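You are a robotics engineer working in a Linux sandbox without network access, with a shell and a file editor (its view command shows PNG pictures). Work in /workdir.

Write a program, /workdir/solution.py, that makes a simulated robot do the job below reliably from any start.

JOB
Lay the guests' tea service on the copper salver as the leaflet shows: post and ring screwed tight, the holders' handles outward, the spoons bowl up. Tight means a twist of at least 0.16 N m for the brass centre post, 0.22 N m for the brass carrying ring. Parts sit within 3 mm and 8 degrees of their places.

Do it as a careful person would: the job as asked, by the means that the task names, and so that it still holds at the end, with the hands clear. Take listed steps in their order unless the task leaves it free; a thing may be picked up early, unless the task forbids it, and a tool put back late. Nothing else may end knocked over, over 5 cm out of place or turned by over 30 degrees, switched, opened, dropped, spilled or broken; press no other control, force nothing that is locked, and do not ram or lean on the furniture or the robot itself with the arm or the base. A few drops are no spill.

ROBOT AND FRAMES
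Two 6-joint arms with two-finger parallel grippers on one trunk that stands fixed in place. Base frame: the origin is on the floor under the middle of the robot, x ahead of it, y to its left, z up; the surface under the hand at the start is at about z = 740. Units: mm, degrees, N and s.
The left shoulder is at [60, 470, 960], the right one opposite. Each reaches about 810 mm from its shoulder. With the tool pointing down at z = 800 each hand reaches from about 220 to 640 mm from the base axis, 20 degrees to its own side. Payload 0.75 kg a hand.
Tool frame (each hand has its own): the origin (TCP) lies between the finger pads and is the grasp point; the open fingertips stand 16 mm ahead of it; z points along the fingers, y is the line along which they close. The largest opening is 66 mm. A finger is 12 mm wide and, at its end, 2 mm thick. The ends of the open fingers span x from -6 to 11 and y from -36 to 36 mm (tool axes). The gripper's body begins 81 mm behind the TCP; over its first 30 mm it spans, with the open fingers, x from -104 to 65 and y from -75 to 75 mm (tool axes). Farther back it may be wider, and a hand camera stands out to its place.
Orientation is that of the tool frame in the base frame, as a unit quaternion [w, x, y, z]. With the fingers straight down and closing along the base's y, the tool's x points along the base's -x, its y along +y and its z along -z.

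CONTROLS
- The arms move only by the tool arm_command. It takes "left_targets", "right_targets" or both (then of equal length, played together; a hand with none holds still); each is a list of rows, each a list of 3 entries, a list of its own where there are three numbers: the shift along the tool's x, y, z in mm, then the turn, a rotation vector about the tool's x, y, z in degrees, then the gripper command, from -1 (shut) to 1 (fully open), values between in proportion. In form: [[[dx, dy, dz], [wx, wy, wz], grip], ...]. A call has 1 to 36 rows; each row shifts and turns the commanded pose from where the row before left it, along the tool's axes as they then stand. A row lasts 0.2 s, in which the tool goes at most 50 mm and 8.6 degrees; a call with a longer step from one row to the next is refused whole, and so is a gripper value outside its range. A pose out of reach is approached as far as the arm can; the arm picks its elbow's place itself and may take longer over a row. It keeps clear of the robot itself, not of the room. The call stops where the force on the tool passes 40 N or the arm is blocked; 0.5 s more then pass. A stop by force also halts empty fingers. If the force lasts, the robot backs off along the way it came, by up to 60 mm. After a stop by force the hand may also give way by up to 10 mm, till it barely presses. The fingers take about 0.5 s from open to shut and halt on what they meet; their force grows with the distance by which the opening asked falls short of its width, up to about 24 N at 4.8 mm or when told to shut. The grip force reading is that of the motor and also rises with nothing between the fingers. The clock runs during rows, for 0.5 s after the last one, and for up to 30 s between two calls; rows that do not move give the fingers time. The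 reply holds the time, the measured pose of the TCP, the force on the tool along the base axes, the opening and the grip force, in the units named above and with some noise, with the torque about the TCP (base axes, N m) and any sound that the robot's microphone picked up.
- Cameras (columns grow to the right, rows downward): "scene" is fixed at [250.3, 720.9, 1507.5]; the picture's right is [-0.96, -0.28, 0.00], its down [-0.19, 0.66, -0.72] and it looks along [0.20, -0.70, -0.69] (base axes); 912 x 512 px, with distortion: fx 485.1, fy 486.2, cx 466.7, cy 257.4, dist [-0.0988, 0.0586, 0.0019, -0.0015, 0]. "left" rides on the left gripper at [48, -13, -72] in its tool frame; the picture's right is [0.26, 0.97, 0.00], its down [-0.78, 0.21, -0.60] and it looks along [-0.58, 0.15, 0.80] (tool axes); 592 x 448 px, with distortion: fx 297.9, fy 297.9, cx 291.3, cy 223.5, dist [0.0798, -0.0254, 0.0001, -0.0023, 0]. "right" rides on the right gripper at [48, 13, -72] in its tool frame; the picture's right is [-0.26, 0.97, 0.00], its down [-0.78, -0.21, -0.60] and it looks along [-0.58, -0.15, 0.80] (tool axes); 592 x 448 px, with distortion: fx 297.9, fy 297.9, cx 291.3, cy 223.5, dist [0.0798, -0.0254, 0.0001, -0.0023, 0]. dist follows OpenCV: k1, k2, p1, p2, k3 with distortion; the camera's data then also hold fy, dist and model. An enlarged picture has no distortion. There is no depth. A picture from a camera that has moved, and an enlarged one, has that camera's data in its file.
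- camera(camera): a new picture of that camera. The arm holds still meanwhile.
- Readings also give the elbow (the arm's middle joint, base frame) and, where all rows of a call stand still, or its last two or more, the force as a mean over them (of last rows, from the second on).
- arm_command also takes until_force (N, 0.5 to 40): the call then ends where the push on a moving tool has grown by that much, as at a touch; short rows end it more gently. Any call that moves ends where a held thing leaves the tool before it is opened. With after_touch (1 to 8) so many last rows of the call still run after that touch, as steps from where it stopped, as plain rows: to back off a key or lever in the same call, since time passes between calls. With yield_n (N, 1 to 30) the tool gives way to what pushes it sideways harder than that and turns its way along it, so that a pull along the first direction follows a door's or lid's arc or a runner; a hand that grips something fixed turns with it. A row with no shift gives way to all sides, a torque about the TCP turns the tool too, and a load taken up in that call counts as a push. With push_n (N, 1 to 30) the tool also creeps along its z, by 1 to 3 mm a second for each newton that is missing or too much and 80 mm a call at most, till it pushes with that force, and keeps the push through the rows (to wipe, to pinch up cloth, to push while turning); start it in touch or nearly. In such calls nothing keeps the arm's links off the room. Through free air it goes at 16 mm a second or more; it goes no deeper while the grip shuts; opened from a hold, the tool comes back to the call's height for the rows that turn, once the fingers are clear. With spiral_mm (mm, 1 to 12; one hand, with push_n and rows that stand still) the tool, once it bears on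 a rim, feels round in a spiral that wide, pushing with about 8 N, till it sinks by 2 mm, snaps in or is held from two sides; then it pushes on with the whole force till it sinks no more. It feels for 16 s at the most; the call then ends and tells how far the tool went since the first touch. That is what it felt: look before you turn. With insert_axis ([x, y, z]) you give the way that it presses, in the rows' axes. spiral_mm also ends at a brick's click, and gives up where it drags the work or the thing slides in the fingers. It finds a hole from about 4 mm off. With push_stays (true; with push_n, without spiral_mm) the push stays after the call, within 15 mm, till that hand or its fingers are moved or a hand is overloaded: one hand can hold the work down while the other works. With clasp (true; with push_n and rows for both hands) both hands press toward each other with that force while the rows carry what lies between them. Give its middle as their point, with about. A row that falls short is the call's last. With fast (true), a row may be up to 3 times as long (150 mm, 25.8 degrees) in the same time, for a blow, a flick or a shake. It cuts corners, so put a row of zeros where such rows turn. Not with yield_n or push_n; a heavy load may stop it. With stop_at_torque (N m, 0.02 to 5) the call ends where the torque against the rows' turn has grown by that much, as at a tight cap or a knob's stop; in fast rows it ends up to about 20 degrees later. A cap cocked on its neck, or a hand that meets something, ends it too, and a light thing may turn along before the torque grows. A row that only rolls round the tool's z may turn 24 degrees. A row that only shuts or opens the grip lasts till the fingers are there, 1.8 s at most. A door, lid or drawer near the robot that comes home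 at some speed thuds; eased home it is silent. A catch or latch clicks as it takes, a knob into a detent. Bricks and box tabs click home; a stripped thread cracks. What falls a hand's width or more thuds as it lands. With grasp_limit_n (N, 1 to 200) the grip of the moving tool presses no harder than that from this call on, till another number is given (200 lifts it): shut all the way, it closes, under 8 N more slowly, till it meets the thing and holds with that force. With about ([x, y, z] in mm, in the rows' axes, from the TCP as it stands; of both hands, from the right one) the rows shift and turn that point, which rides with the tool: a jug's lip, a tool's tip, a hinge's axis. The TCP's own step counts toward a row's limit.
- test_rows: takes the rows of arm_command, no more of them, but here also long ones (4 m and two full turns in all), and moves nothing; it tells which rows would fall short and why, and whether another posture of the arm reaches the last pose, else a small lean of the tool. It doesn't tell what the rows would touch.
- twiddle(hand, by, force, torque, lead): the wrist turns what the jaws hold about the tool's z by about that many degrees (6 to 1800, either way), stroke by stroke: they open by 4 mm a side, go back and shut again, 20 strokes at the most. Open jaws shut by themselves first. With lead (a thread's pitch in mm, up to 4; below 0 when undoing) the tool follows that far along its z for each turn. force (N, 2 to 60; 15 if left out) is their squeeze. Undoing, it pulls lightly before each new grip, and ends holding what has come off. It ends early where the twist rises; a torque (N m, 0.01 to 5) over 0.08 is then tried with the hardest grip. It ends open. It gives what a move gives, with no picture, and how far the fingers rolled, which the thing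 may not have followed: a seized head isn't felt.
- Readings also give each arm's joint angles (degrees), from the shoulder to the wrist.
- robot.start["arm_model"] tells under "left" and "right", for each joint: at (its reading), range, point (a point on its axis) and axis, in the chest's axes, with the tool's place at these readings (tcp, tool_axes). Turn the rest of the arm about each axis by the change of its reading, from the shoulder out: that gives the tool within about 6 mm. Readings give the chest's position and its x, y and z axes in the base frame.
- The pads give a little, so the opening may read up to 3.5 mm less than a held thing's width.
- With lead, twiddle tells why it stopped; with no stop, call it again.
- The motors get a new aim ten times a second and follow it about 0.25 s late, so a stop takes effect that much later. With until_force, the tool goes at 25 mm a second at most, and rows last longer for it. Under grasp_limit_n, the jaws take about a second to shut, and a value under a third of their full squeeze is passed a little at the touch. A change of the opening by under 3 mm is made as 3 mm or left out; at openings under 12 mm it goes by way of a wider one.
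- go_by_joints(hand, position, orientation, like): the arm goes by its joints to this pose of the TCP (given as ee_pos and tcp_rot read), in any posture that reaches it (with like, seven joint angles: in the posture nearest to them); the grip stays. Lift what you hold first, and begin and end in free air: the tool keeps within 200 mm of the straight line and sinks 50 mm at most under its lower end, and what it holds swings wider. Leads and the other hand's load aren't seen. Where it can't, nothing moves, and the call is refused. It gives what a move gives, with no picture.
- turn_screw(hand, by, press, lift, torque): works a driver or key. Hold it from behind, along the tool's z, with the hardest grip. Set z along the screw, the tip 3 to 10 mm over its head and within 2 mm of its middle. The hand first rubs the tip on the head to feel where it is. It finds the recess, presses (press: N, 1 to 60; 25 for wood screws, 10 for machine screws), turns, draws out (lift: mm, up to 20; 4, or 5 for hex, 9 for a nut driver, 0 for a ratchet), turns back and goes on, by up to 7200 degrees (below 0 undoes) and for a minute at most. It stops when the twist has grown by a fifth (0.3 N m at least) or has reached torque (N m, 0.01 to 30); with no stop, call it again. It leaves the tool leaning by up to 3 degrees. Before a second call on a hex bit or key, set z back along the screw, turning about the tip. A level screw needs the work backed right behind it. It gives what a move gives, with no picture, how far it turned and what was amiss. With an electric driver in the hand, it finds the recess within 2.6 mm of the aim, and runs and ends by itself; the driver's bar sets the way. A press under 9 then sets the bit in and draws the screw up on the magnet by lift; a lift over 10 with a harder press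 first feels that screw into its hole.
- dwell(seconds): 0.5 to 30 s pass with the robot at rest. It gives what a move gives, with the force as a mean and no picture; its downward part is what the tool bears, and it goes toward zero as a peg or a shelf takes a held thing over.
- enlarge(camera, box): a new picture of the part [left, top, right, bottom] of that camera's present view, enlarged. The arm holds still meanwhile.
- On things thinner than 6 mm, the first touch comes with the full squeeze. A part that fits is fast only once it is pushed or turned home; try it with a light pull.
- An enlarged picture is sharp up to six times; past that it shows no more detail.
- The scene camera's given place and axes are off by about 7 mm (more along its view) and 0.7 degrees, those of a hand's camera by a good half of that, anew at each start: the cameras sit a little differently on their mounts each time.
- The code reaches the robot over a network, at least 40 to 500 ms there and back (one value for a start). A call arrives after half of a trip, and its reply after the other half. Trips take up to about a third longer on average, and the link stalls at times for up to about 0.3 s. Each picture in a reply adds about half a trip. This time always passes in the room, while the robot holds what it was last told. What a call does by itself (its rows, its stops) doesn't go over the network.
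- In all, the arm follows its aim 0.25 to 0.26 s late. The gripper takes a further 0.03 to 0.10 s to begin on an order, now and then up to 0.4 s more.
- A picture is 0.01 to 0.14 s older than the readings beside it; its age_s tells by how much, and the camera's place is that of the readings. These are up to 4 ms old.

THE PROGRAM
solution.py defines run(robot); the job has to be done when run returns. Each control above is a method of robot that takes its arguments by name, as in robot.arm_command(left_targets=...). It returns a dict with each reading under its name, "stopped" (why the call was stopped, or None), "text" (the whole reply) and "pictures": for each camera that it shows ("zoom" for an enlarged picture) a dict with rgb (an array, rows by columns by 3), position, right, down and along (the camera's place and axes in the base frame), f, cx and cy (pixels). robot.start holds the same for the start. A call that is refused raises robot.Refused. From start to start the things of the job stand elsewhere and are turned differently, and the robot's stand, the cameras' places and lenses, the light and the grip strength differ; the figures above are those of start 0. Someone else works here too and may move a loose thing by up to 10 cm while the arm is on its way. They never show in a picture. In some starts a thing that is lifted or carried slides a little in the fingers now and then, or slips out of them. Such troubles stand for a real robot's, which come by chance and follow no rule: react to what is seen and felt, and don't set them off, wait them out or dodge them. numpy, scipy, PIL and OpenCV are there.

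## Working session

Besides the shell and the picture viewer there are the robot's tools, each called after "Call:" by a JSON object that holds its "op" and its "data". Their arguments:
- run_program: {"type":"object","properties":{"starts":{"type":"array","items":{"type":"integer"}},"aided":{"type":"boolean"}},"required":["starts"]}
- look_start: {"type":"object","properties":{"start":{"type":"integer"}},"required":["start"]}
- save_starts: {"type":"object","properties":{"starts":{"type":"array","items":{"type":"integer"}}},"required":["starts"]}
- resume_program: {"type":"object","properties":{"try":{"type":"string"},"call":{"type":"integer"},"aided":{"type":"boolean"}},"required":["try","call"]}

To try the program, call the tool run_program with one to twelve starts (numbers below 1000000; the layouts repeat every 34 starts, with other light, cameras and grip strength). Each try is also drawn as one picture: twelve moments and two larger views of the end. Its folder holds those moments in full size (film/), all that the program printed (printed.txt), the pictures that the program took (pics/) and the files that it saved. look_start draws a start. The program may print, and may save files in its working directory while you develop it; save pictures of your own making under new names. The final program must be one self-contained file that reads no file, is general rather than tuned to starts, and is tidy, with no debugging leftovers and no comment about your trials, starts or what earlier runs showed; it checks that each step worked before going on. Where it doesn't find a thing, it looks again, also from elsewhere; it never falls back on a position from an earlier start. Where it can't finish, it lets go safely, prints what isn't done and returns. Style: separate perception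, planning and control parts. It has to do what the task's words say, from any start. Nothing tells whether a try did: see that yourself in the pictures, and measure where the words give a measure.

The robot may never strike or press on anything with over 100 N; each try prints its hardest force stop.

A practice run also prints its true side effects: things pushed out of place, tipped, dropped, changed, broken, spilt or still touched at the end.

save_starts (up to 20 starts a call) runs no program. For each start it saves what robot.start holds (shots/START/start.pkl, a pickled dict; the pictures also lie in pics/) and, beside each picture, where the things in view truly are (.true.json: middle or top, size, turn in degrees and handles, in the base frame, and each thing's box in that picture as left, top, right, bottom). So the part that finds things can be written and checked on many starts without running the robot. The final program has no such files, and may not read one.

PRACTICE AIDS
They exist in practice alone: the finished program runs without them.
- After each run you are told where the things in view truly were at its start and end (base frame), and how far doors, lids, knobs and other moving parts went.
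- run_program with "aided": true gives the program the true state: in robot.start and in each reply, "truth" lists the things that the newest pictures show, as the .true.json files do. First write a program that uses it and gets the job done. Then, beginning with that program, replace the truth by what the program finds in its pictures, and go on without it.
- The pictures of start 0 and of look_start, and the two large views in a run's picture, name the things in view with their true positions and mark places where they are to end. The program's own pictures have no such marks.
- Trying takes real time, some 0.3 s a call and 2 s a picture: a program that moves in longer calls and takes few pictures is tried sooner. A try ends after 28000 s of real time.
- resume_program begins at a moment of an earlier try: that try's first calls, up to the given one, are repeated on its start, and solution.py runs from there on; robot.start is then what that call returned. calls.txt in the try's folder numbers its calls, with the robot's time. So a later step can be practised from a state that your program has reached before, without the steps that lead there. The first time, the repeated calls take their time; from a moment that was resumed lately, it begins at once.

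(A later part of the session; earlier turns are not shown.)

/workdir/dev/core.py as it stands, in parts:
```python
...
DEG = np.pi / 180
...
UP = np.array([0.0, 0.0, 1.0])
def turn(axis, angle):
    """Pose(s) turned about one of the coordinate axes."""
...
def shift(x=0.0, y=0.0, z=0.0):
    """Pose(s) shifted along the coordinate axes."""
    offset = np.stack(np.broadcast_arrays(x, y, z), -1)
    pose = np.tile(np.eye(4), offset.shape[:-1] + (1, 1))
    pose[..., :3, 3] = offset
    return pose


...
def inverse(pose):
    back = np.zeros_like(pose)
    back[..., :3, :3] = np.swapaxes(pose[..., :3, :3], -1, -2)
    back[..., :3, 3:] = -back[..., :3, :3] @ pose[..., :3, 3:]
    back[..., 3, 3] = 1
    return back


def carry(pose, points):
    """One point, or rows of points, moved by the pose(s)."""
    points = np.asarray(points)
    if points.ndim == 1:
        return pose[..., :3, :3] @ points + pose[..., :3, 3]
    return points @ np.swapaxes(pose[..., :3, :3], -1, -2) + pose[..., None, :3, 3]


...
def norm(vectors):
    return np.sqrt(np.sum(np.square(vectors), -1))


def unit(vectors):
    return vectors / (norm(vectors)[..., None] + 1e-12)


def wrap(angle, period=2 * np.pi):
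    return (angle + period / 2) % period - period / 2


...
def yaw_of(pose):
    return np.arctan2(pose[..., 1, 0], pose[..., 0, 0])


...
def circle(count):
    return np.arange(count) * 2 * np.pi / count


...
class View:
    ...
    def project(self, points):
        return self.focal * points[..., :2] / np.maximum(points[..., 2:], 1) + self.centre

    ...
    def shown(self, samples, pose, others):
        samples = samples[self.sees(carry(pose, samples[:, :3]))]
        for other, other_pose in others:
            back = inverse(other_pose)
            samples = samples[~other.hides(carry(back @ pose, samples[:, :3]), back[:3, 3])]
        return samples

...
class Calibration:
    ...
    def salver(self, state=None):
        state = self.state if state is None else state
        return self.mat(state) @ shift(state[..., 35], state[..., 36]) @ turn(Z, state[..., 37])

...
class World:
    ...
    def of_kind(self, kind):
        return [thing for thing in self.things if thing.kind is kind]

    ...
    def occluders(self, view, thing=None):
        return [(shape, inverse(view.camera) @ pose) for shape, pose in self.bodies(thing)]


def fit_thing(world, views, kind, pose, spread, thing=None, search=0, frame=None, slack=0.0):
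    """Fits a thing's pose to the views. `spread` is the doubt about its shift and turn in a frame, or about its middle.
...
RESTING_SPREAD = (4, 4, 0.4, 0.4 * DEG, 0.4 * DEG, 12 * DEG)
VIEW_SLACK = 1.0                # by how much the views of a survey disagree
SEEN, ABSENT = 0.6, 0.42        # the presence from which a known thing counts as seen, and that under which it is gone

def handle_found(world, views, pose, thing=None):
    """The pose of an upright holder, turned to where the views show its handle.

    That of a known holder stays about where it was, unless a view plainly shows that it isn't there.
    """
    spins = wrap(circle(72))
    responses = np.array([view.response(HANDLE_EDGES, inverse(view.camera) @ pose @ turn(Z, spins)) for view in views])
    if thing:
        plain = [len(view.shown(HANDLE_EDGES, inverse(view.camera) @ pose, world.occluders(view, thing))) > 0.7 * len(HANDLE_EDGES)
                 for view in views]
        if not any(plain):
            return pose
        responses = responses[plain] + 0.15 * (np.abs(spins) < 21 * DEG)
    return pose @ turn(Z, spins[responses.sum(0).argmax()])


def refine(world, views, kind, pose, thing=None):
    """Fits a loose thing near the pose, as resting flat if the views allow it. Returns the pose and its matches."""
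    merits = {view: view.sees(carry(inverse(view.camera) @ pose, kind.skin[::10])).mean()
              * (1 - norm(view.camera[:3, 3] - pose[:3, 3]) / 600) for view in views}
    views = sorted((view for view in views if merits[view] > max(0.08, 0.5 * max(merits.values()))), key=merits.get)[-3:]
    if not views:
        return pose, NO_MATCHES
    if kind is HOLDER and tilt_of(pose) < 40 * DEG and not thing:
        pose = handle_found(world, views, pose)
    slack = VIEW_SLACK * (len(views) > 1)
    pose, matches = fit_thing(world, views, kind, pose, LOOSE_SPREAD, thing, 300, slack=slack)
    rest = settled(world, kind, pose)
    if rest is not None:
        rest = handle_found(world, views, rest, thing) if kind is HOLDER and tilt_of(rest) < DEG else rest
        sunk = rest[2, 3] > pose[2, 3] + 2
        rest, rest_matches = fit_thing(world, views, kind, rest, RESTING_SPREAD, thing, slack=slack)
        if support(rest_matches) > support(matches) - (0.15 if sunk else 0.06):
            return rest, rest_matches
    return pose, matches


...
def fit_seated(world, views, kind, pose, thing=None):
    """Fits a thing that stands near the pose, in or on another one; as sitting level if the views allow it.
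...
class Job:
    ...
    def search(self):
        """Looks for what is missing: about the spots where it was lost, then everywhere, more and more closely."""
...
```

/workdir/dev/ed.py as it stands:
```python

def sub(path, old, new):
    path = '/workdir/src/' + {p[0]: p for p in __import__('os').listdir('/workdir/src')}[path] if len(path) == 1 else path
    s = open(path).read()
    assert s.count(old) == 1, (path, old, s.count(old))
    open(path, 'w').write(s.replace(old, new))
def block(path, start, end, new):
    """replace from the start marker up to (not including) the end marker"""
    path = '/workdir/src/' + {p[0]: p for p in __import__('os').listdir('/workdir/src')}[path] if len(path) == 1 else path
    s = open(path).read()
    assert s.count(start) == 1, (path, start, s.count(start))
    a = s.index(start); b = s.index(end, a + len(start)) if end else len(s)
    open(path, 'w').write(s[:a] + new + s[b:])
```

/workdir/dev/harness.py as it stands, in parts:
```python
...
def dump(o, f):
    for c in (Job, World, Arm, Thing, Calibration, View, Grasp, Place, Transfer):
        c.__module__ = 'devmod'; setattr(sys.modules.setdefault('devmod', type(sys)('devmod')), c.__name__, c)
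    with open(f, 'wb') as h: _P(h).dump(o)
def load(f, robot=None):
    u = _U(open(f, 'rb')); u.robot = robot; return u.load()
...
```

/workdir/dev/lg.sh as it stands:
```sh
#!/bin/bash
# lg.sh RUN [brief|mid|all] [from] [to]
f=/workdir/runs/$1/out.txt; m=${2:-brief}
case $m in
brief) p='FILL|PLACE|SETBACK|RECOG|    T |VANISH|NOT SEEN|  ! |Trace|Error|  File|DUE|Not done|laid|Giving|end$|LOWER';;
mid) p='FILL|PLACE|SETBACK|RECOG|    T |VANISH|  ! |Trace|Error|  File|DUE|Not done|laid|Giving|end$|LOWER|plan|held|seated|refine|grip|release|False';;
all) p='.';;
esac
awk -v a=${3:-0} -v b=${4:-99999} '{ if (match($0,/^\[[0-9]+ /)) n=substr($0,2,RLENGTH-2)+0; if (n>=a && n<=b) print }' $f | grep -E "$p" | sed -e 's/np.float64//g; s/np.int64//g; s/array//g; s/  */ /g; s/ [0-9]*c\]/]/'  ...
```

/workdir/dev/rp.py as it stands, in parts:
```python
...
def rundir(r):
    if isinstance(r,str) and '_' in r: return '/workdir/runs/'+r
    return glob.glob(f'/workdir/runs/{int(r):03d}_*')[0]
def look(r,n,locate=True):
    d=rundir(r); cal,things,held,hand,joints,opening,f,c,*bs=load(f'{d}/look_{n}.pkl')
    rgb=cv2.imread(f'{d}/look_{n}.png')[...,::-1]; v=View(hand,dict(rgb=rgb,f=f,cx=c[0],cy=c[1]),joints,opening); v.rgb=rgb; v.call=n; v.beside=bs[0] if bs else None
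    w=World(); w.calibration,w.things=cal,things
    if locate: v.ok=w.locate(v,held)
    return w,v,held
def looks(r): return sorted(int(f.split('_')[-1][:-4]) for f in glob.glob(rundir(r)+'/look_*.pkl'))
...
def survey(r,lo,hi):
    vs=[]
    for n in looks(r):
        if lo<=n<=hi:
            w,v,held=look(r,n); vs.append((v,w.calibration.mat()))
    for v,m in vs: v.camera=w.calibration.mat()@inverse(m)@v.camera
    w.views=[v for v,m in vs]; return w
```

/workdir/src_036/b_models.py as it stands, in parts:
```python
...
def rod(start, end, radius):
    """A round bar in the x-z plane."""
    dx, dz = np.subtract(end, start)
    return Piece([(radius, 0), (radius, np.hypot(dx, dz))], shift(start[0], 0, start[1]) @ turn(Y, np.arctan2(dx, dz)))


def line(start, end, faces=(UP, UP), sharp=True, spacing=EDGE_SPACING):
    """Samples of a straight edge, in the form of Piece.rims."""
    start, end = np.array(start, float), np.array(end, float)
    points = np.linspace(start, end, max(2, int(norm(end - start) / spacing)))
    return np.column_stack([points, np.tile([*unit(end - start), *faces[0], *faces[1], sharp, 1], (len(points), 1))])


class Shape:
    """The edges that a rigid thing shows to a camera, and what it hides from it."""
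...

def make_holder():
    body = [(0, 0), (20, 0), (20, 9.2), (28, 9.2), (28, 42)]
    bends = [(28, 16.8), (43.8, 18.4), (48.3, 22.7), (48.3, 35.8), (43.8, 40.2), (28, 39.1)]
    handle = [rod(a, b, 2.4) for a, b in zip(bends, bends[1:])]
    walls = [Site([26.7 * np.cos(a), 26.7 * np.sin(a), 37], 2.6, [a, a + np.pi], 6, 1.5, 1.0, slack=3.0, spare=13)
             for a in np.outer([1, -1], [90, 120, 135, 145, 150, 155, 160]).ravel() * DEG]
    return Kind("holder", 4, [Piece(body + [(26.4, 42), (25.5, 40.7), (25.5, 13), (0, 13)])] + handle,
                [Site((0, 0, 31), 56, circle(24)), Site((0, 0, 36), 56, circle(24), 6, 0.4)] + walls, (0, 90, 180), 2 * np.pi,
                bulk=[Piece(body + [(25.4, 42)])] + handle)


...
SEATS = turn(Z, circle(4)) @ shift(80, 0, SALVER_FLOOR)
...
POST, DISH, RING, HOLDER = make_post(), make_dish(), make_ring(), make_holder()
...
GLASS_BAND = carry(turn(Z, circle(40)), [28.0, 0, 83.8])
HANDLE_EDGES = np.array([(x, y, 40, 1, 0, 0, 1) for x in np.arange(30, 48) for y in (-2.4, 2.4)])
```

View /workdir/v/m.png

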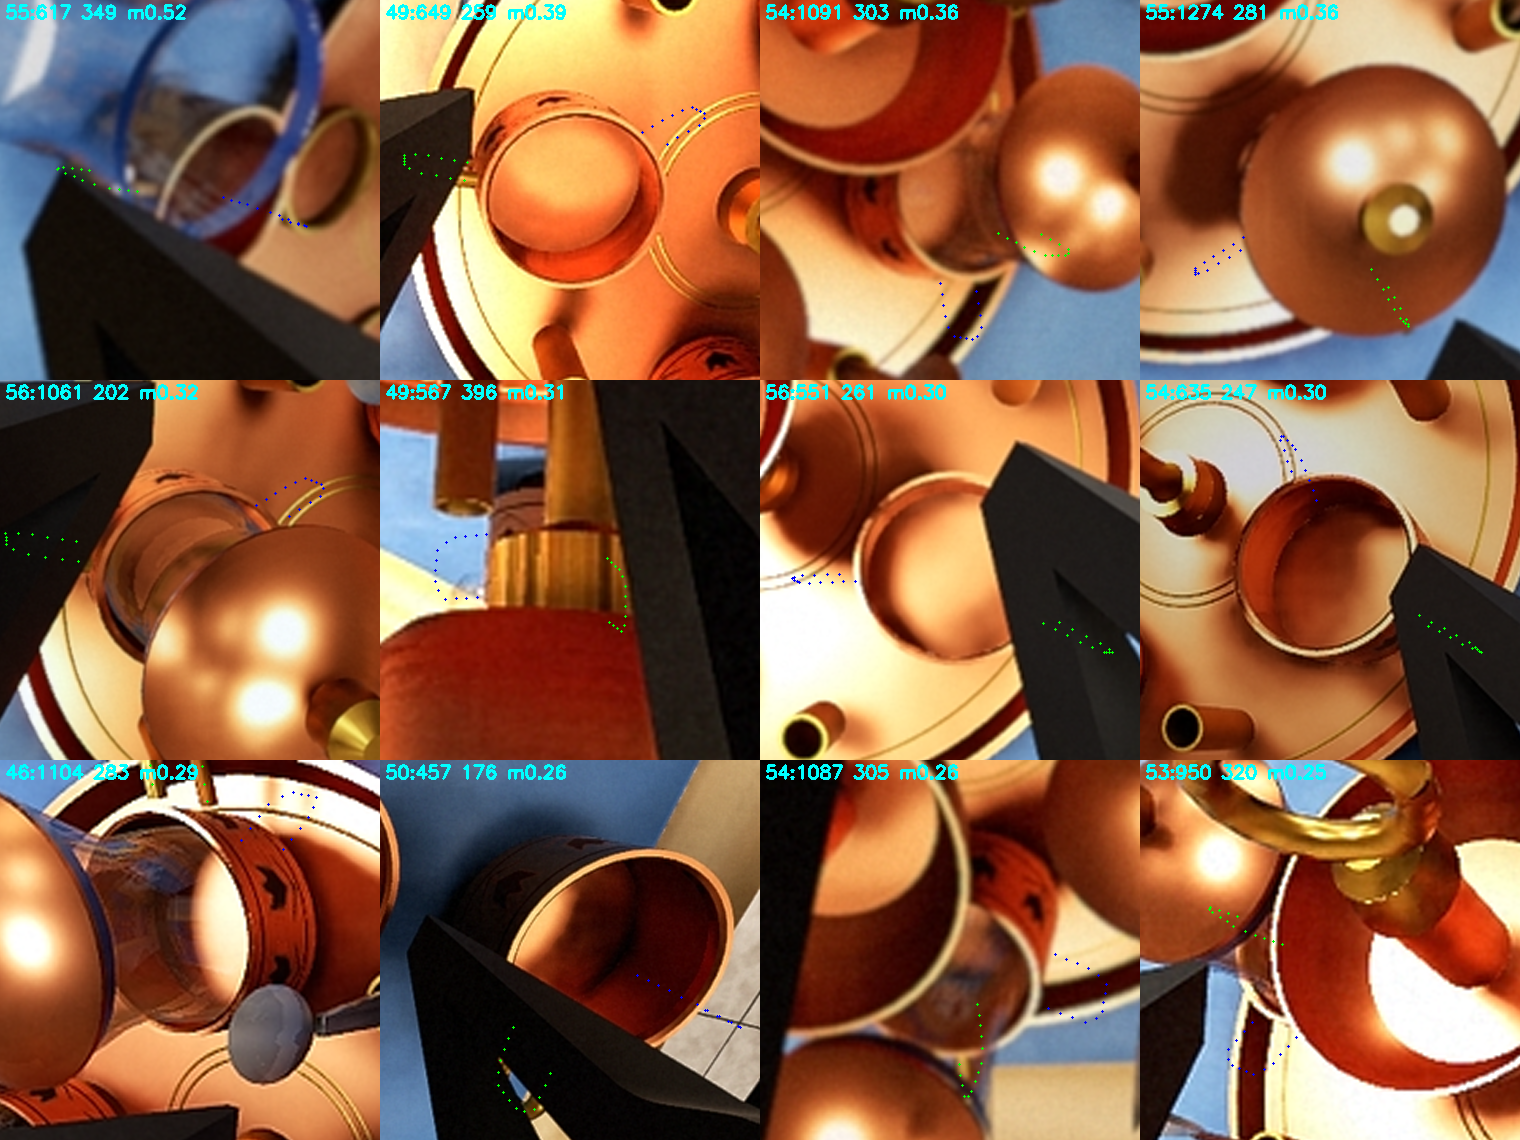

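```bash
cd /workdir/dev; sed -n 240,258p ../src/b_models.py; sed -n 318,332p ../src/b_models.py; grep -n "HANDLE_EDGES" ../src/*.py; cat > _e.py <<'EOF'
from ed import *
sub('b', '''    bends = [(28, 16.8), (43.8, 18.4), (48.3, 22.7), (48.3, 35.8), (43.8, 40.2), (28, 39.1)]
    handle = [rod(a, b, 2.4) for a, b in zip(bends, bends[1:])]
''', '''    handle = [rod(a, b, 2.4) for a, b in zip(HANDLE_BENDS, HANDLE_BENDS[1:])]
''')
sub('b', '''def make_holder():
''', '''HANDLE_BENDS = [(28, 16.8), (43.8, 18.4), (48.3, 22.7), (48.3, 35.8), (43.8, 40.2), (28, 39.1)]


def make_handles(spins):
    """Samples along the middle of a holder's handle, turned by each of the spins: point, tangent, weight, spin's number.

    The upper part weighs more, as the lower one mirrors the copper.
    """
    bar = np.vstack([line((a[0], 0, a[1]), (b[0], 0, b[1]))[:-1] for a, b in zip(HANDLE_BENDS, HANDLE_BENDS[1:])])
    bar = bar[bar[:, 0] > 30]
    weights = np.where(bar[:, 2] > 30, 1, 0.3)
    return np.vstack([np.column_stack([carry(pose, bar[:, :3]), carry(pose, bar[:, 3:6]), weights / weights.sum(), np.full(len(bar), i)])
                      for i, pose in enumerate(turn(Z, spins))])


def make_holder():
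''')
sub('b', '''HANDLE_EDGES = np.array([(x, y, 40, 1, 0, 0, 1) for x in np.arange(30, 48) for y in (-2.4, 2.4)])''',
'''HANDLE_SPINS = wrap(circle(240))
HANDLES, HOLDER_CUP = make_handles(HANDLE_SPINS), Shape(HOLDER.shape.pieces[:1])''')
block('c', 'def handle_found(', 'def refine(', '''def handle_shown(view, pose, others):
    """For each spin of a holder at a pose in the camera's frame, how much of its handle shows as a bar of brass."""
    samples = view.shown(HANDLES, pose, others + [(HOLDER_CUP, pose)])
    if not len(samples):
        return np.zeros(len(HANDLE_SPINS))
    points = carry(pose, samples[:, :3])
    across = unit(np.cross(points, samples[:, 3:6] @ pose[:3, :3].T))
    offsets = np.array([-1.4, 0, 1.4, -5.5, -4.8, -4.2, 4.2, 4.8, 5.5])
    taps = view.project(points[:, None] + offsets[:, None] * across[:, None]).astype(np.float32)
    bar, *sides = cv2.remap(view.features, taps, None, cv2.INTER_LINEAR).reshape(-1, 3, 3, 3).mean(2).swapaxes(0, 1)
    merits = np.min([(bar @ BRASS + 0.05) / 0.05, *(((bar - sides) @ BRASS + 0.03) / 0.04), *((norm(bar - sides) - 0.08) / 0.15)], 0)
    return np.bincount(samples[:, 7].astype(int), np.clip(merits, -0.3, 1) * samples[:, 6], len(HANDLE_SPINS))


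def handle_found(world, views, pose, thing=None):
    """The pose of an upright holder, turned to where the views show its handle; for a known one, rather not by much."""
    scores = sum(handle_shown(view, inverse(view.camera) @ pose, world.occluders(view, thing)) for view in views)
    scores += bool(thing) * 0.5 * np.exp(-0.5 * (HANDLE_SPINS / (15 * DEG)) ** 2)
    return pose @ turn(Z, HANDLE_SPINS[scores.argmax()])


''')
sub('c', "VIEW_SLACK = 1.0 ", "BRASS = np.array([0, -0.67, 0.8])        # the blend of a view's features that is high for yellow and low for red\nVIEW_SLACK = 1.0 ")
EOF
python3 _e.py; cd ..; python3 build.py; cd dev; cat > t76.py <<'EOF'
# yaw accuracy of variants
from rp import *
import re
TR={'034_start46':[-2,0,0,6],'034_start48':[-2,0,-1,1],'034_start49':[0,1,0,0],'034_start50':[0,0,-1,-1],'034_start51':[0,-1,-1,0],
'036_start52':[5,0,0,3],'036_start53':[1,0,5,1],'036_start54':[0,0,0,0],'036_start55':[-1,-1,1,0],'036_start56':[-1,-2,0,0],'036_start57':[-1,0,1,1]}
part=int(sys.argv[1]); out=[]
def fl(w,vs,pose,t,spread): return fit_thing(w,vs,HOLDER,pose,spread,t,300)[0]
def variants(w,vs,t,pose):
    level=lambda p: shift(*carry(p,21*UP)[:2],756)@turn(Z,yaw_of(p))
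    a=fit_seated(w,vs,HOLDER,pose,t)[0]
    b0=level(fl(w,vs,pose,t,(2,2,3,3*DEG,3*DEG,.3*DEG))); b0=fl(w,vs,b0,t,(4,4,.4,.4*DEG,.4*DEG,.3*DEG))
    b=handle_found(w,vs,b0,t)
    c=fit_thing(w,vs,HOLDER,b,(2,2,.4,.4*DEG,.4*DEG,2*DEG),t)[0]
    d=handle_found(w,vs,a,t)
    return a,b,c,d
for r in list(TR)[part::2]:
    txt=open(rundir(r)+'/out.txt').read(); L=looks(r)
    ins=[int(x) for x in re.findall(r'\[(\d+) [^\]]*\] FILL inspect',txt)]; glass=int(re.search(r'\[(\d+) [^\]]*\] FILL glass',txt)[1])
    ins=[max(i for i in ins if i<=glass)]+[i for i in ins if i>glass][:1]
    jobs=[]
    for i in ins:
        end=min(int(x) for x in re.findall(r'\[(\d+) [^\]]*\] PLACE post',txt) if int(x)>i)
        w=survey(r,i+1,end); jobs+=[('insp%d'%(i>glass),end,w,w.views,k) for k in range(4)]
    ev={}
    for m in re.finditer(r'\[(\d+) [^\]]*\] PLACE holder (\d) .*\n.*\n.*FILL',txt):
        if int(m[1])<=ins[0]: ev[int(m[2])]=int(m[1])
    for k,n in ev.items():
        w,v,_=look(r,n); jobs.append(('leave',n,w,[v],k))
    for what,n,w,vs,k in jobs:
        S=w.calibration.salver()@SEATS[k]; t=min(w.of_kind(HOLDER),key=lambda t:norm(t.pose[:3,3]-S[:3,3]))
        row=[]
        for off in (0,9*(-1)**k,100):
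            pose=t.pose@turn(Z,wrap(yaw_of(S)+(TR[r][k]+off)*DEG-yaw_of(t.pose)))
            row.append([wrap(yaw_of(inverse(S)@p)-TR[r][k]*DEG)/DEG for p in variants(w,vs,t,pose)])
        out.append((r,what,n,k,np.array(row))); print(r,what,n,k,np.round(row).astype(int).tolist(),flush=True)
pickle.dump(out,open(f'y{part}.pkl','wb'))
EOF
(OMP_NUM_THREADS=1 python3 t76.py 0 > _0.txt 2>&1 &) ; time OMP_NUM_THREADS=1 timeout 560 python3 t76.py 1 > _1.txt 2>&1; tail -3 _0.txt _1.txt
```

```text
def make_salver():
    pieces = [Piece([(0, 0), (119, 0), (126, 14), (122.8, 14), (118, 4), (0, 4)]),
              Piece([(17, 4), (16, 4), (14, 12), (3.9, 12), (3.9, 21), (3, 22), (0, 22)])]
    pieces += [Piece([(25, 0), (24, 0), (24, 7), (21.8, 7), (21, 0)], seat) for seat in SEATS]
    return Shape(pieces + [Piece([(8.4, 0), (7.4, 0), (7.4, 40), (6.1, 40), (5.2, 20)], tube) for tube in TUBES])


def make_holder():
    body = [(0, 0), (20, 0), (20, 9.2), (28, 9.2), (28, 42)]
    bends = [(28, 16.8), (43.8, 18.4), (48.3, 22.7), (48.3, 35.8), (43.8, 40.2), (28, 39.1)]
    handle = [rod(a, b, 2.4) for a, b in zip(bends, bends[1:])]
    walls = [Site([26.7 * np.cos(a), 26.7 * np.sin(a), 37], 2.6, [a, a + np.pi], 6, 1.5, 1.0, slack=3.0, spare=13)
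             for a in np.outer([1, -1], [90, 120, 135, 145, 150, 155, 160]).ravel() * DEG]
    return Kind("holder", 4, [Piece(body + [(26.4, 42), (25.5, 40.7), (25.5, 13), (0, 13)])] + handle,
                [Site((0, 0, 31), 56, circle(24)), Site((0, 0, 36), 56, circle(24), 6, 0.4)] + walls, (0, 90, 180), 2 * np.pi,
                bulk=[Piece(body + [(25.4, 42)])] + handle)


MAT_SKIN, SALVER_SKIN = (np.vstack([piece.skin(4.5) for piece in shape.pieces]) for shape in (MAT, SALVER))
SALVER_SKIN = SALVER_SKIN[SALVER_SKIN[:, 2] > SALVER_FLOOR + 1]
SPOON_SPIN = 0.0        # the leaflet turns the hollow of each bowl along a radius of the salver
POST, DISH, RING, HOLDER = make_post(), make_dish(), make_ring(), make_holder()
GLASS, LID, SPOON = make_glass(), make_lid(), make_spoon()
# The leaflet: where the things of each kind go in the salver's frame, in the order of its steps.
LAYOUT = {POST: shift(z=[12]), DISH: shift(z=[92]), RING: shift(z=[126]), HOLDER: SEATS, GLASS: SEATS @ shift(z=13),
          LID: SEATS @ shift(z=93.2), SPOON: TUBES}
KINDS = tuple(LAYOUT)
TIGHT = {POST: 0.16, RING: 0.22}        # N m
THREAD_DEPTH = 5.0                      # from where a thread takes hold to where it is home
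GLASS_BAND = carry(turn(Z, circle(40)), [28.0, 0, 83.8])
HANDLE_EDGES = np.array([(x, y, 40, 1, 0, 0, 1) for x in np.arange(30, 48) for y in (-2.4, 2.4)])
../src/b_models.py:330:HANDLE_EDGES = np.array([(x, y, 40, 1, 0, 0, 1) for x in np.arange(30, 48) for y in (-2.4, 2.4)])
../src/c_perception.py:528:    responses = np.array([view.response(HANDLE_EDGES, inverse(view.camera) @ pose @ turn(Z, spins)) for view in views])
../src/c_perception.py:530:        plain = [len(view.shown(HANDLE_EDGES, inverse(view.camera) @ pose, world.occluders(view, thing))) > 0.7 * len(HANDLE_EDGES)
real	6m38.491s
user	6m32.424s
sys	0m0.846s
tail: option used in invalid context -- 3
```

```bash
cd /workdir/dev; sleep 60; pgrep -f t76 | wc -l; cat > t77.py <<'EOF'
import pickle,numpy as np,glob
np.set_printoptions(suppress=True,precision=1,linewidth=200)
O=sum((pickle.load(open(f,'rb')) for f in glob.glob('y?.pkl')),[])
for what in ('leave','insp0','insp1'):
    A=np.array([o[4] for o in O if o[1]==what]); print(what,len(A))
    for i,off in enumerate((0,9,100)):
        e=np.abs(A[:,i]); print('  off',off,'median',np.median(e,0),'p90',np.percentile(e,90,axis=0),'max',e.max(0),'>4',(e>4).sum(0))
for o in O:
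    if (np.abs(o[4][0])>4).any() or (o[1]=='insp0' and (np.abs(o[4])>4).any()): print(o[:4],np.round(o[4]).astype(int).tolist())
EOF
python3 t77.py
```

```text
0
leave 44
  off 0 median [0.5 0.4 0.5 1.4] p90 [2.3 2.  1.8 2.5] max [5.1 4.5 4.  6.1] >4 [2 1 1 1]
  off 9 median [0.6 1.5 0.7 1.1] p90 [4.4 4.1 3.8 3.3] max [10.  9.  9. 10.] >4 [5 5 5 4]
  off 100 median [0.7 1.  0.7 1.1] p90 [94.8 93.6 93.7 56.2] max [158.3 170.6 170.6 144.8] >4 [9 7 6 5]
insp0 44
  off 0 median [0.5 1.2 0.5 0.8] p90 [1.5 2.  1.5 2. ] max [5.8 3.2 2.9 4.4] >4 [1 0 0 1]
  off 9 median [0.6 1.2 0.5 0.7] p90 [1.6 1.7 1.4 1.9] max [3.2 3.1 2.6 3.1] >4 [0 0 0 0]
  off 100 median [0.5 0.9 0.5 0.6] p90 [1.4 2.1 1.4 1.8] max [2.9 4.1 3.  4.1] >4 [0 1 0 1]
insp1 40
  off 0 median [0.6 0.3 0.5 0.6] p90 [1.3 1.7 1.2 1.8] max [1.7 2.9 2.  3.4] >4 [0 0 0 0]
  off 9 median [0.5 0.7 0.6 0.7] p90 [1.5 1.6 1.2 1.8] max [6.6 4.7 3.2 3.4] >4 [1 1 0 0]
  off 100 median [0.6 0.8 0.6 0.7] p90 [1.7 2.2 1.5 1.6] max [6.6 3.5 2.8 3.6] >4 [3 0 0 0]
('034_start51', 'leave', 531, 1) [[5, 3, 2, 4], [2, 3, 2, 3], [1, 4, 3, 3]]
('036_start55', 'insp0', 729, 1) [[1, 3, 3, 4], [3, 3, 3, 3], [3, 4, 3, 4]]
('036_start52', 'insp0', 606, 1) [[-6, 0, -1, 0], [-1, 0, 0, 1], [0, 0, -1, 0]]
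('036_start52', 'leave', 505, 0) [[-5, -4, -4, -6], [-2, -5, -4, -3], [97, 112, 112, 112]]
```

```bash
cd /workdir; sed -n 200,430p src/d_planning.py; W=150 dev/lg.sh 036_start53 brief | grep "PLACE holder"
```

```text
    joints = joints_for(hand, within_reach(hand, tools[live])[0])
    efforts = effort(hand, joints, grasps.mass[live[1]])
    costs[live] += strain(joints) + np.where(efforts < MOST_EFFORT, 2 * np.maximum(efforts - EASY_EFFORT, 0), np.inf)
    for share_back, rise, most_lean in ((0, 0, 2), (0, depth, 3), (0, depth + HOVER, 5), (0.5, 0, 4), (1, 0, 8)):
        live = np.nonzero(np.isfinite(costs))
        for part in np.array_split(np.arange(len(live[0])), len(live[0]) // 500 + 1):
            index = live[0][part], live[1][part]
            station, lean = within_reach(hand, shift(z=rise) @ tools[index] @ shift(z=-share_back * grasps.back[index[1]]))
            joints = joints_for(hand, station)
            cost = np.where(lean < most_lean * DEG, 0.2 * strain(joints) + lean / (most_lean * DEG), np.inf)
            fine = np.isfinite(cost)
            if (rise != depth or not rise) and fine.any():
                cost[fine] += (0.4 if share_back or rise else 1) * clutter.cost(hand, joints[fine], grasps.opening[index[1]][fine])
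            costs[index] += cost
    return costs


class Place:
    """Where a thing may be put: its pose, the turns about its axis that will do, with their costs, and its depth.

    A thing with a `foot` of some radius may be let go slightly tipped, and then settles by itself. On a thread,
    `skew_cost` is that of a grasp that won't do for screwing.
    """

    def __init__(self, pose, depth=0.0, spins=(0.0,), spin_costs=0.0, name=None, skew_cost=0.0, foot=0.0):
        self.pose, self.depth, self.name, self.skew_cost, self.foot = pose, depth, name, skew_cost, foot
        self.poses, self.pose_costs = pose @ turn(Z, spins), np.broadcast_to(spin_costs, len(spins))

    def allow_tipping(self):
        tips = shift(z=self.foot * np.sin(TIP)) @ turn(Z, circle(6)) @ turn(X, TIP) @ turn(Z, -circle(6))
        self.poses = np.vstack([self.poses, *(self.pose @ tips[:, None] @ inverse(self.pose) @ self.poses)])
        self.pose_costs, self.foot = np.concatenate([self.pose_costs] + 6 * [self.pose_costs + 1.0]), 0.0

    def costs(self, clutter, hand, grasps):
        costs = handling_costs(clutter, hand, self.poses, grasps, self.depth) + self.pose_costs[:, None]
        return costs + np.where(grasps.coaxial, 0, self.skew_cost)


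TIP = 5 * DEG
FEET = {HOLDER: 20.0, GLASS: 17.5, LID: 29.0}
ANY_SPIN = circle(24)
DEPTHS = {POST: 10.0, DISH: 44.0, RING: 10.0, HOLDER: 7.0, GLASS: 22.0, LID: 6.0, SPOON: 40.0}


def places_for(world, kind):
    """The places of a kind on the salver, from the hardest to reach to the easiest.

    A thing that goes into another one is aimed halfway between its true place and the other's mouth.
    """
    poses, below = world.calibration.salver() @ LAYOUT[kind], {GLASS: HOLDER, LID: GLASS}.get(kind)
    for thing in world.of_kind(below):
        if thing.place is not None:
            poses[thing.place, :2, 3] = (poses[thing.place, :2, 3] + carry(thing.pose, below.height * UP)[:2]) / 2
    spins = np.zeros(1) if kind is HOLDER else circle(24 if kind.period else 48)
    spin_costs = 0.8 * np.abs(wrap(spins - SPOON_SPIN, np.pi)) * (kind is SPOON)
    places = [Place(pose, DEPTHS[kind], spins, spin_costs, name, 2.5 * (kind in TIGHT), FEET.get(kind, 0.0))
              for name, pose in enumerate(poses)]
    shoulders = [SHOULDER["right"]] if kind is SPOON else SHOULDER.values()
    return sorted(places, key=lambda place: -min(norm(place.pose[:2, 3] - shoulder[:2]) for shoulder in shoulders))


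def on_salver(world, thing):
    return norm(thing.middle[:2] - world.calibration.salver()[:2, 3]) < SALVER_RADIUS


def origin_of(world, thing):
    """The place that a thing is to be taken from. An upright spoon turns a little to suit the fingers."""
    kind = thing.kind
    if thing.socketed:
        spins = np.arange(-75, 91, 15) * DEG
        return Place(thing.pose, DEPTHS[kind], spins, 1.5 * spins ** 2)
    return Place(thing.pose, DEPTHS[kind] * on_salver(world, thing), (0.0,) if kind.period else ANY_SPIN,
                 skew_cost=0 if thing.place is None else np.inf)


def free_spots(world, thing, radius):
    """Spots on the mat with so much room about them, apart from the thing; those first that both hands reach."""
    mat, salver = world.calibration.mat(), world.calibration.salver()
    others = np.vstack([carry(other.pose, other.kind.hull) for other in world.others(thing)] + [carry(mat, MAT_SKIN)])
    spots = carry(mat, np.column_stack(grid(*(np.arange(low + radius + 4, high - radius - 4, 12)
                                              for low, high in MAT_EXTENT.T), [0])))
    free = np.minimum(cKDTree(others[:, :2]).query(spots[:, :2])[0], norm(spots[:, :2] - salver[:2, 3]) - SALVER_RADIUS)
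    farthest = np.max([norm(spots[:, :2] - shoulder[:2]) for shoulder in SHOULDER.values()], 0)
    order = np.argsort(farthest - 3 * np.minimum(free - radius, 45))
    chosen = []
    for spot in spots[order[free[order] > radius + 10]]:
        if len(chosen) < 12 and all(norm(spot - other) > 50 for other in chosen):
            chosen.append(spot)
    return np.reshape(chosen, (-1, 3))


def stopovers(world, thing, lean=0):
    """Free places where the thing may be set down with that lean, to be taken anew."""
    kind = thing.kind
    if lean:
        spots = free_spots(world, thing, kind.shape.radius)[:4]
        return [Place(pose, 0.0, (0.0,) if kind.period else ANY_SPIN)
                for pose in stood(kind, rest_turns(kind, lean)[::5], spots, spots[:, 2]).reshape(-1, 4, 4)]
    if kind is SPOON:
        return [Place(pose, DEPTHS[kind], ANY_SPIN) for pose in world.empty_sockets()]
    return [Place(shift(*spot), 0.0, circle(12) if kind.period else ANY_SPIN)
            for spot in free_spots(world, thing, norm(kind.hull[:, :2]).max())]


def last_resorts(world, thing, pose):
    """The place that a held thing came from, and free places where it may be left with the lean that it has at the pose."""
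    spots, turns = free_spots(world, thing, thing.kind.shape.radius), turn(Z, circle(8)) @ shift(*-pose[:3, 3]) @ pose
    return [origin_of(world, thing)] + [Place(pose) for pose in stood(thing.kind, turns, spots, spots[:, 2]).reshape(-1, 4, 4)]


class Transfer:
    """A plan to take a thing with one hand and put it down; `via` is the place, if that isn't yet its own."""

    def __init__(self, cost, thing=None, hand=None, via=None, grasp_costs=None, tipping=False):
        self.cost, self.thing, self.hand, self.via, self.grasp_costs = cost, thing, hand, via, grasp_costs
        self.tipping, self.grasp = tipping, None

    def misgivings(self):
        """The costs that a failure with the chosen grasp adds to all grasps, most to those like it."""
        if self.grasp is None:
            return 1.0
        steps = to_step(inverse(self.grasp.pose) @ grasps_of(self.thing.kind).pose)
        return 0.3 + 1.2 * np.exp(-norm(steps[:, :3]) / 15 - norm(steps[:, 3:]) / (25 * DEG))


def plan_transfer(world, things, place, penalties, close):
    """The best way to bring one of the things to the place, or at least nearer to it; None if there is none.

    `penalties` maps a thing and a hand to the cost of each grasp that earlier failures add; `close` is as for Clutter.
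    """
    kind = things[0].kind
    grasps, clutters = grasps_of(kind), {thing: Clutter(world, thing, close=close) for thing in things}
    taking = {(thing, hand): origin_of(world, thing).costs(clutters[thing], hand, grasps).min(0) + grasps.cost
              + penalties.get((thing, hand), 0) for thing in things for hand in SIDE}
    ease = {thing: min(taking[thing, hand].min() for hand in SIDE) for thing in things}
    things = sorted((thing for thing in things if np.isfinite(ease[thing])), key=ease.get)
    if not things:
        return None
    if kind is SPOON:
        # A spoon in a tube bars the way to the stands behind it, so the awkward ones go first.
        things = [max(things, key=ease.get)]
    clutter = clutters[things[0]] if len(things) == 1 else Clutter(world, close=close)
    leaving = {hand: place.costs(clutter, hand, grasps).min(0) for hand in SIDE}
    tipping = place.foot and min((costs + grasps.cost).min() for costs in leaving.values()) > 2.5
    if tipping:
        place.allow_tipping()
        leaving = {hand: place.costs(clutter, hand, grasps).min(0) for hand in SIDE}
    best = min((Transfer((taking[thing, hand] + leaving[hand]).min(), thing, hand, None, leaving[hand], tipping)
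                for thing in things for hand in SIDE), key=lambda plan: plan.cost)
    for thing in things:
        if ease[thing] + RELAY_COST > best.cost or thing.place is not None:
            break
        for via in stopovers(world, thing):
            there = {hand: via.costs(clutters[thing], hand, grasps) for hand in SIDE}
            if not kind.period:
                there = {hand: costs.min(0, keepdims=True) for hand, costs in there.items()}
            onward = np.min([(there[hand] + leaving[hand] + grasps.cost).min(1) for hand in SIDE], 0)
            for hand in SIDE:
                totals = (there[hand] + taking[thing, hand]).min(1) + onward + RELAY_COST
                if totals.min() < best.cost:
                    spin = totals.argmin()
                    stop = Place(via.poses[spin], via.depth) if kind.period else via
                    best = Transfer(totals.min(), thing, hand, stop, there[hand][spin])
            if best.cost < 2 * RELAY_COST:
                return best
    if np.isfinite(best.cost):
        return best
    return plan_righting(world, things, taking, clutters) if things[0].place is None else None


def plan_righting(world, things, taking, clutters):
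    """A transfer that leaves one of the things upright, or else lying so that it can be set upright; or None."""
    kind = things[0].kind
    best, grasps = Transfer(np.inf), grasps_of(kind)
    from_the_top = np.where(tilt_of(grasps.pose) > (117 - kind.rights_from) * DEG, grasps.cost, np.inf)
    for thing in things:
        for lean in sorted({kind.rights_from, *kind.rests}):
            for via in stopovers(world, thing, lean) if lean < min(tilt_of(thing.pose) / DEG + 10, 140) else ():
                if norm(via.pose[:2, 3] - thing.pose[:2, 3]) < 30 and not lean or best.cost < lean / 10:
                    continue
                there = {hand: via.costs(clutters[thing], hand, grasps).min(0) for hand in SIDE}
                onward = min((costs + from_the_top).min() for costs in there.values()) + lean / 10
                best = min([best] + [Transfer((there[hand] + taking[thing, hand]).min() + onward, thing, hand, via, there[hand])
                                     for hand in SIDE], key=lambda plan: plan.cost)
    return best if np.isfinite(best.cost) else None


def plan_grip(world, plan, penalty, near=None):
    """The grasp for a transfer and the tool's pose for it, if need be near a given one; None if there is none."""
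    origin, grasps = origin_of(world, plan.thing), grasps_of(plan.thing.kind)
    costs = origin.costs(Clutter(world, plan.thing), plan.hand, grasps) + grasps.cost + plan.grasp_costs + penalty
    tools = origin.poses[:, None] @ grasps.pose
    if near is not None:
        costs += 4 * norm(to_step(inverse(near) @ tools)[..., 3:]) + 0.02 * norm(tools[..., :3, 3] - near[:3, 3])
    spin, index = np.unravel_index(costs.argmin(), costs.shape)
    return (index, tools[spin, index]) if np.isfinite(costs.min()) else None


def plan_release(clutter, hand, grasp, places, near=None):
    """The first of the places that a held thing can be put in, and its pose there; None if there is none."""
    for place in places:
        costs = place.costs(clutter, hand, grasp[None])[:, 0]
        if near is not None:
            costs += 4 * norm(to_step(inverse(near) @ place.poses @ grasp.pose)[..., 3:])
        if np.isfinite(costs.min()):
            return place, place.poses[costs.argmin()]
    return None


def rising(hand, joints, lift):
    """The joint angles along a straight lift; the tool leans where the arm would be too short."""
    start = tool_pose(hand, joints)
    span = np.linspace(max(norm(wrist_of(start) - SHOULDER[hand]), EASY_SPAN), EASY_SPAN, 12)
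    tools = within_reach(hand, shift(*np.linspace(np.zeros(3), lift, 12).T) @ start, span=span)[0]
    way = np.unwrap(np.vstack([joints, joints_for(hand, tools)[1:]]), axis=0)
    way = way[:np.argmax(np.r_[np.isnan(way).any(1), True])]
    return np.clip(way, np.minimum(JOINT_LOW, joints), np.maximum(JOINT_HIGH, joints))


def plan_route(clutter, hand, start, goal, opening, load=np.zeros((0, 3)), lowest=CARRY_HEIGHT):
    """Legs of joint angles from start to goal: up, across and down, as low as is free; None if no height is."""
    def kept(leg):
        return np.minimum(*clutter.room(hand, leg, opening, load))

    def way_up(joints, height):
        tool = tool_pose(hand, joints)
        rise = max(0, height - carry(tool, np.vstack([[0, opening / 2, FINGERTIP], [0, -opening / 2, FINGERTIP], load]))[:, 2].min())
        drifts = np.zeros(2), 0.3 * unit(tool[:2, 3] - clutter.axis[:2]), -0.6 * tool[:2, 2]
        ways = [rising(hand, joints, rise * np.r_[drift, 1]) for drift in drifts]
        way, margins = max(((way, kept(way)) for way in ways), key=lambda option: (option[1].min(), option[1].mean()))
        return way if margins.min() >= min(margins[0], 4) else None
[447 675s] PLACE holder 0 off [ 0.8 -0.4 -0.7] tilt 0.0 yaw 0
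[473 719s] PLACE holder 3 off [ 0.5 -0. -0.6] tilt 0.1 yaw -0
[504 766s] PLACE holder 1 off [-0.5 -0.4 -0.6] tilt 0.1 yaw -0
[531 811s] PLACE holder 2 off [-0.5 0.4 -0.8] tilt 0.1 yaw 4
[547 846s] PLACE holder 0 off [ 0.8 -0.3 -0.3] tilt 0.3 yaw 0
[547 846s] PLACE holder 3 off [ 0.6 0.1 -0.3] tilt 0.3 yaw 1
[547 846s] PLACE holder 1 off [-0.5 -0.5 -0.1] tilt 0.2 yaw -0
[547 846s] PLACE holder 2 off [-0.4 0.1 -0.1] tilt 0.2 yaw 5
[964 1593s] PLACE holder 0 off [ 0. -0.7 0.1] tilt 0.2 yaw 1
[964 1593s] PLACE holder 3 off [ 0.3 -0.4 0.5] tilt 0.1 yaw 0
[964 1593s] PLACE holder 1 off [0.2 0.4 0.3] tilt 0.4 yaw -1
[964 1593s] PLACE holder 2 off [ 0.1 -0.5 0.3] tilt 0.1 yaw 4
```

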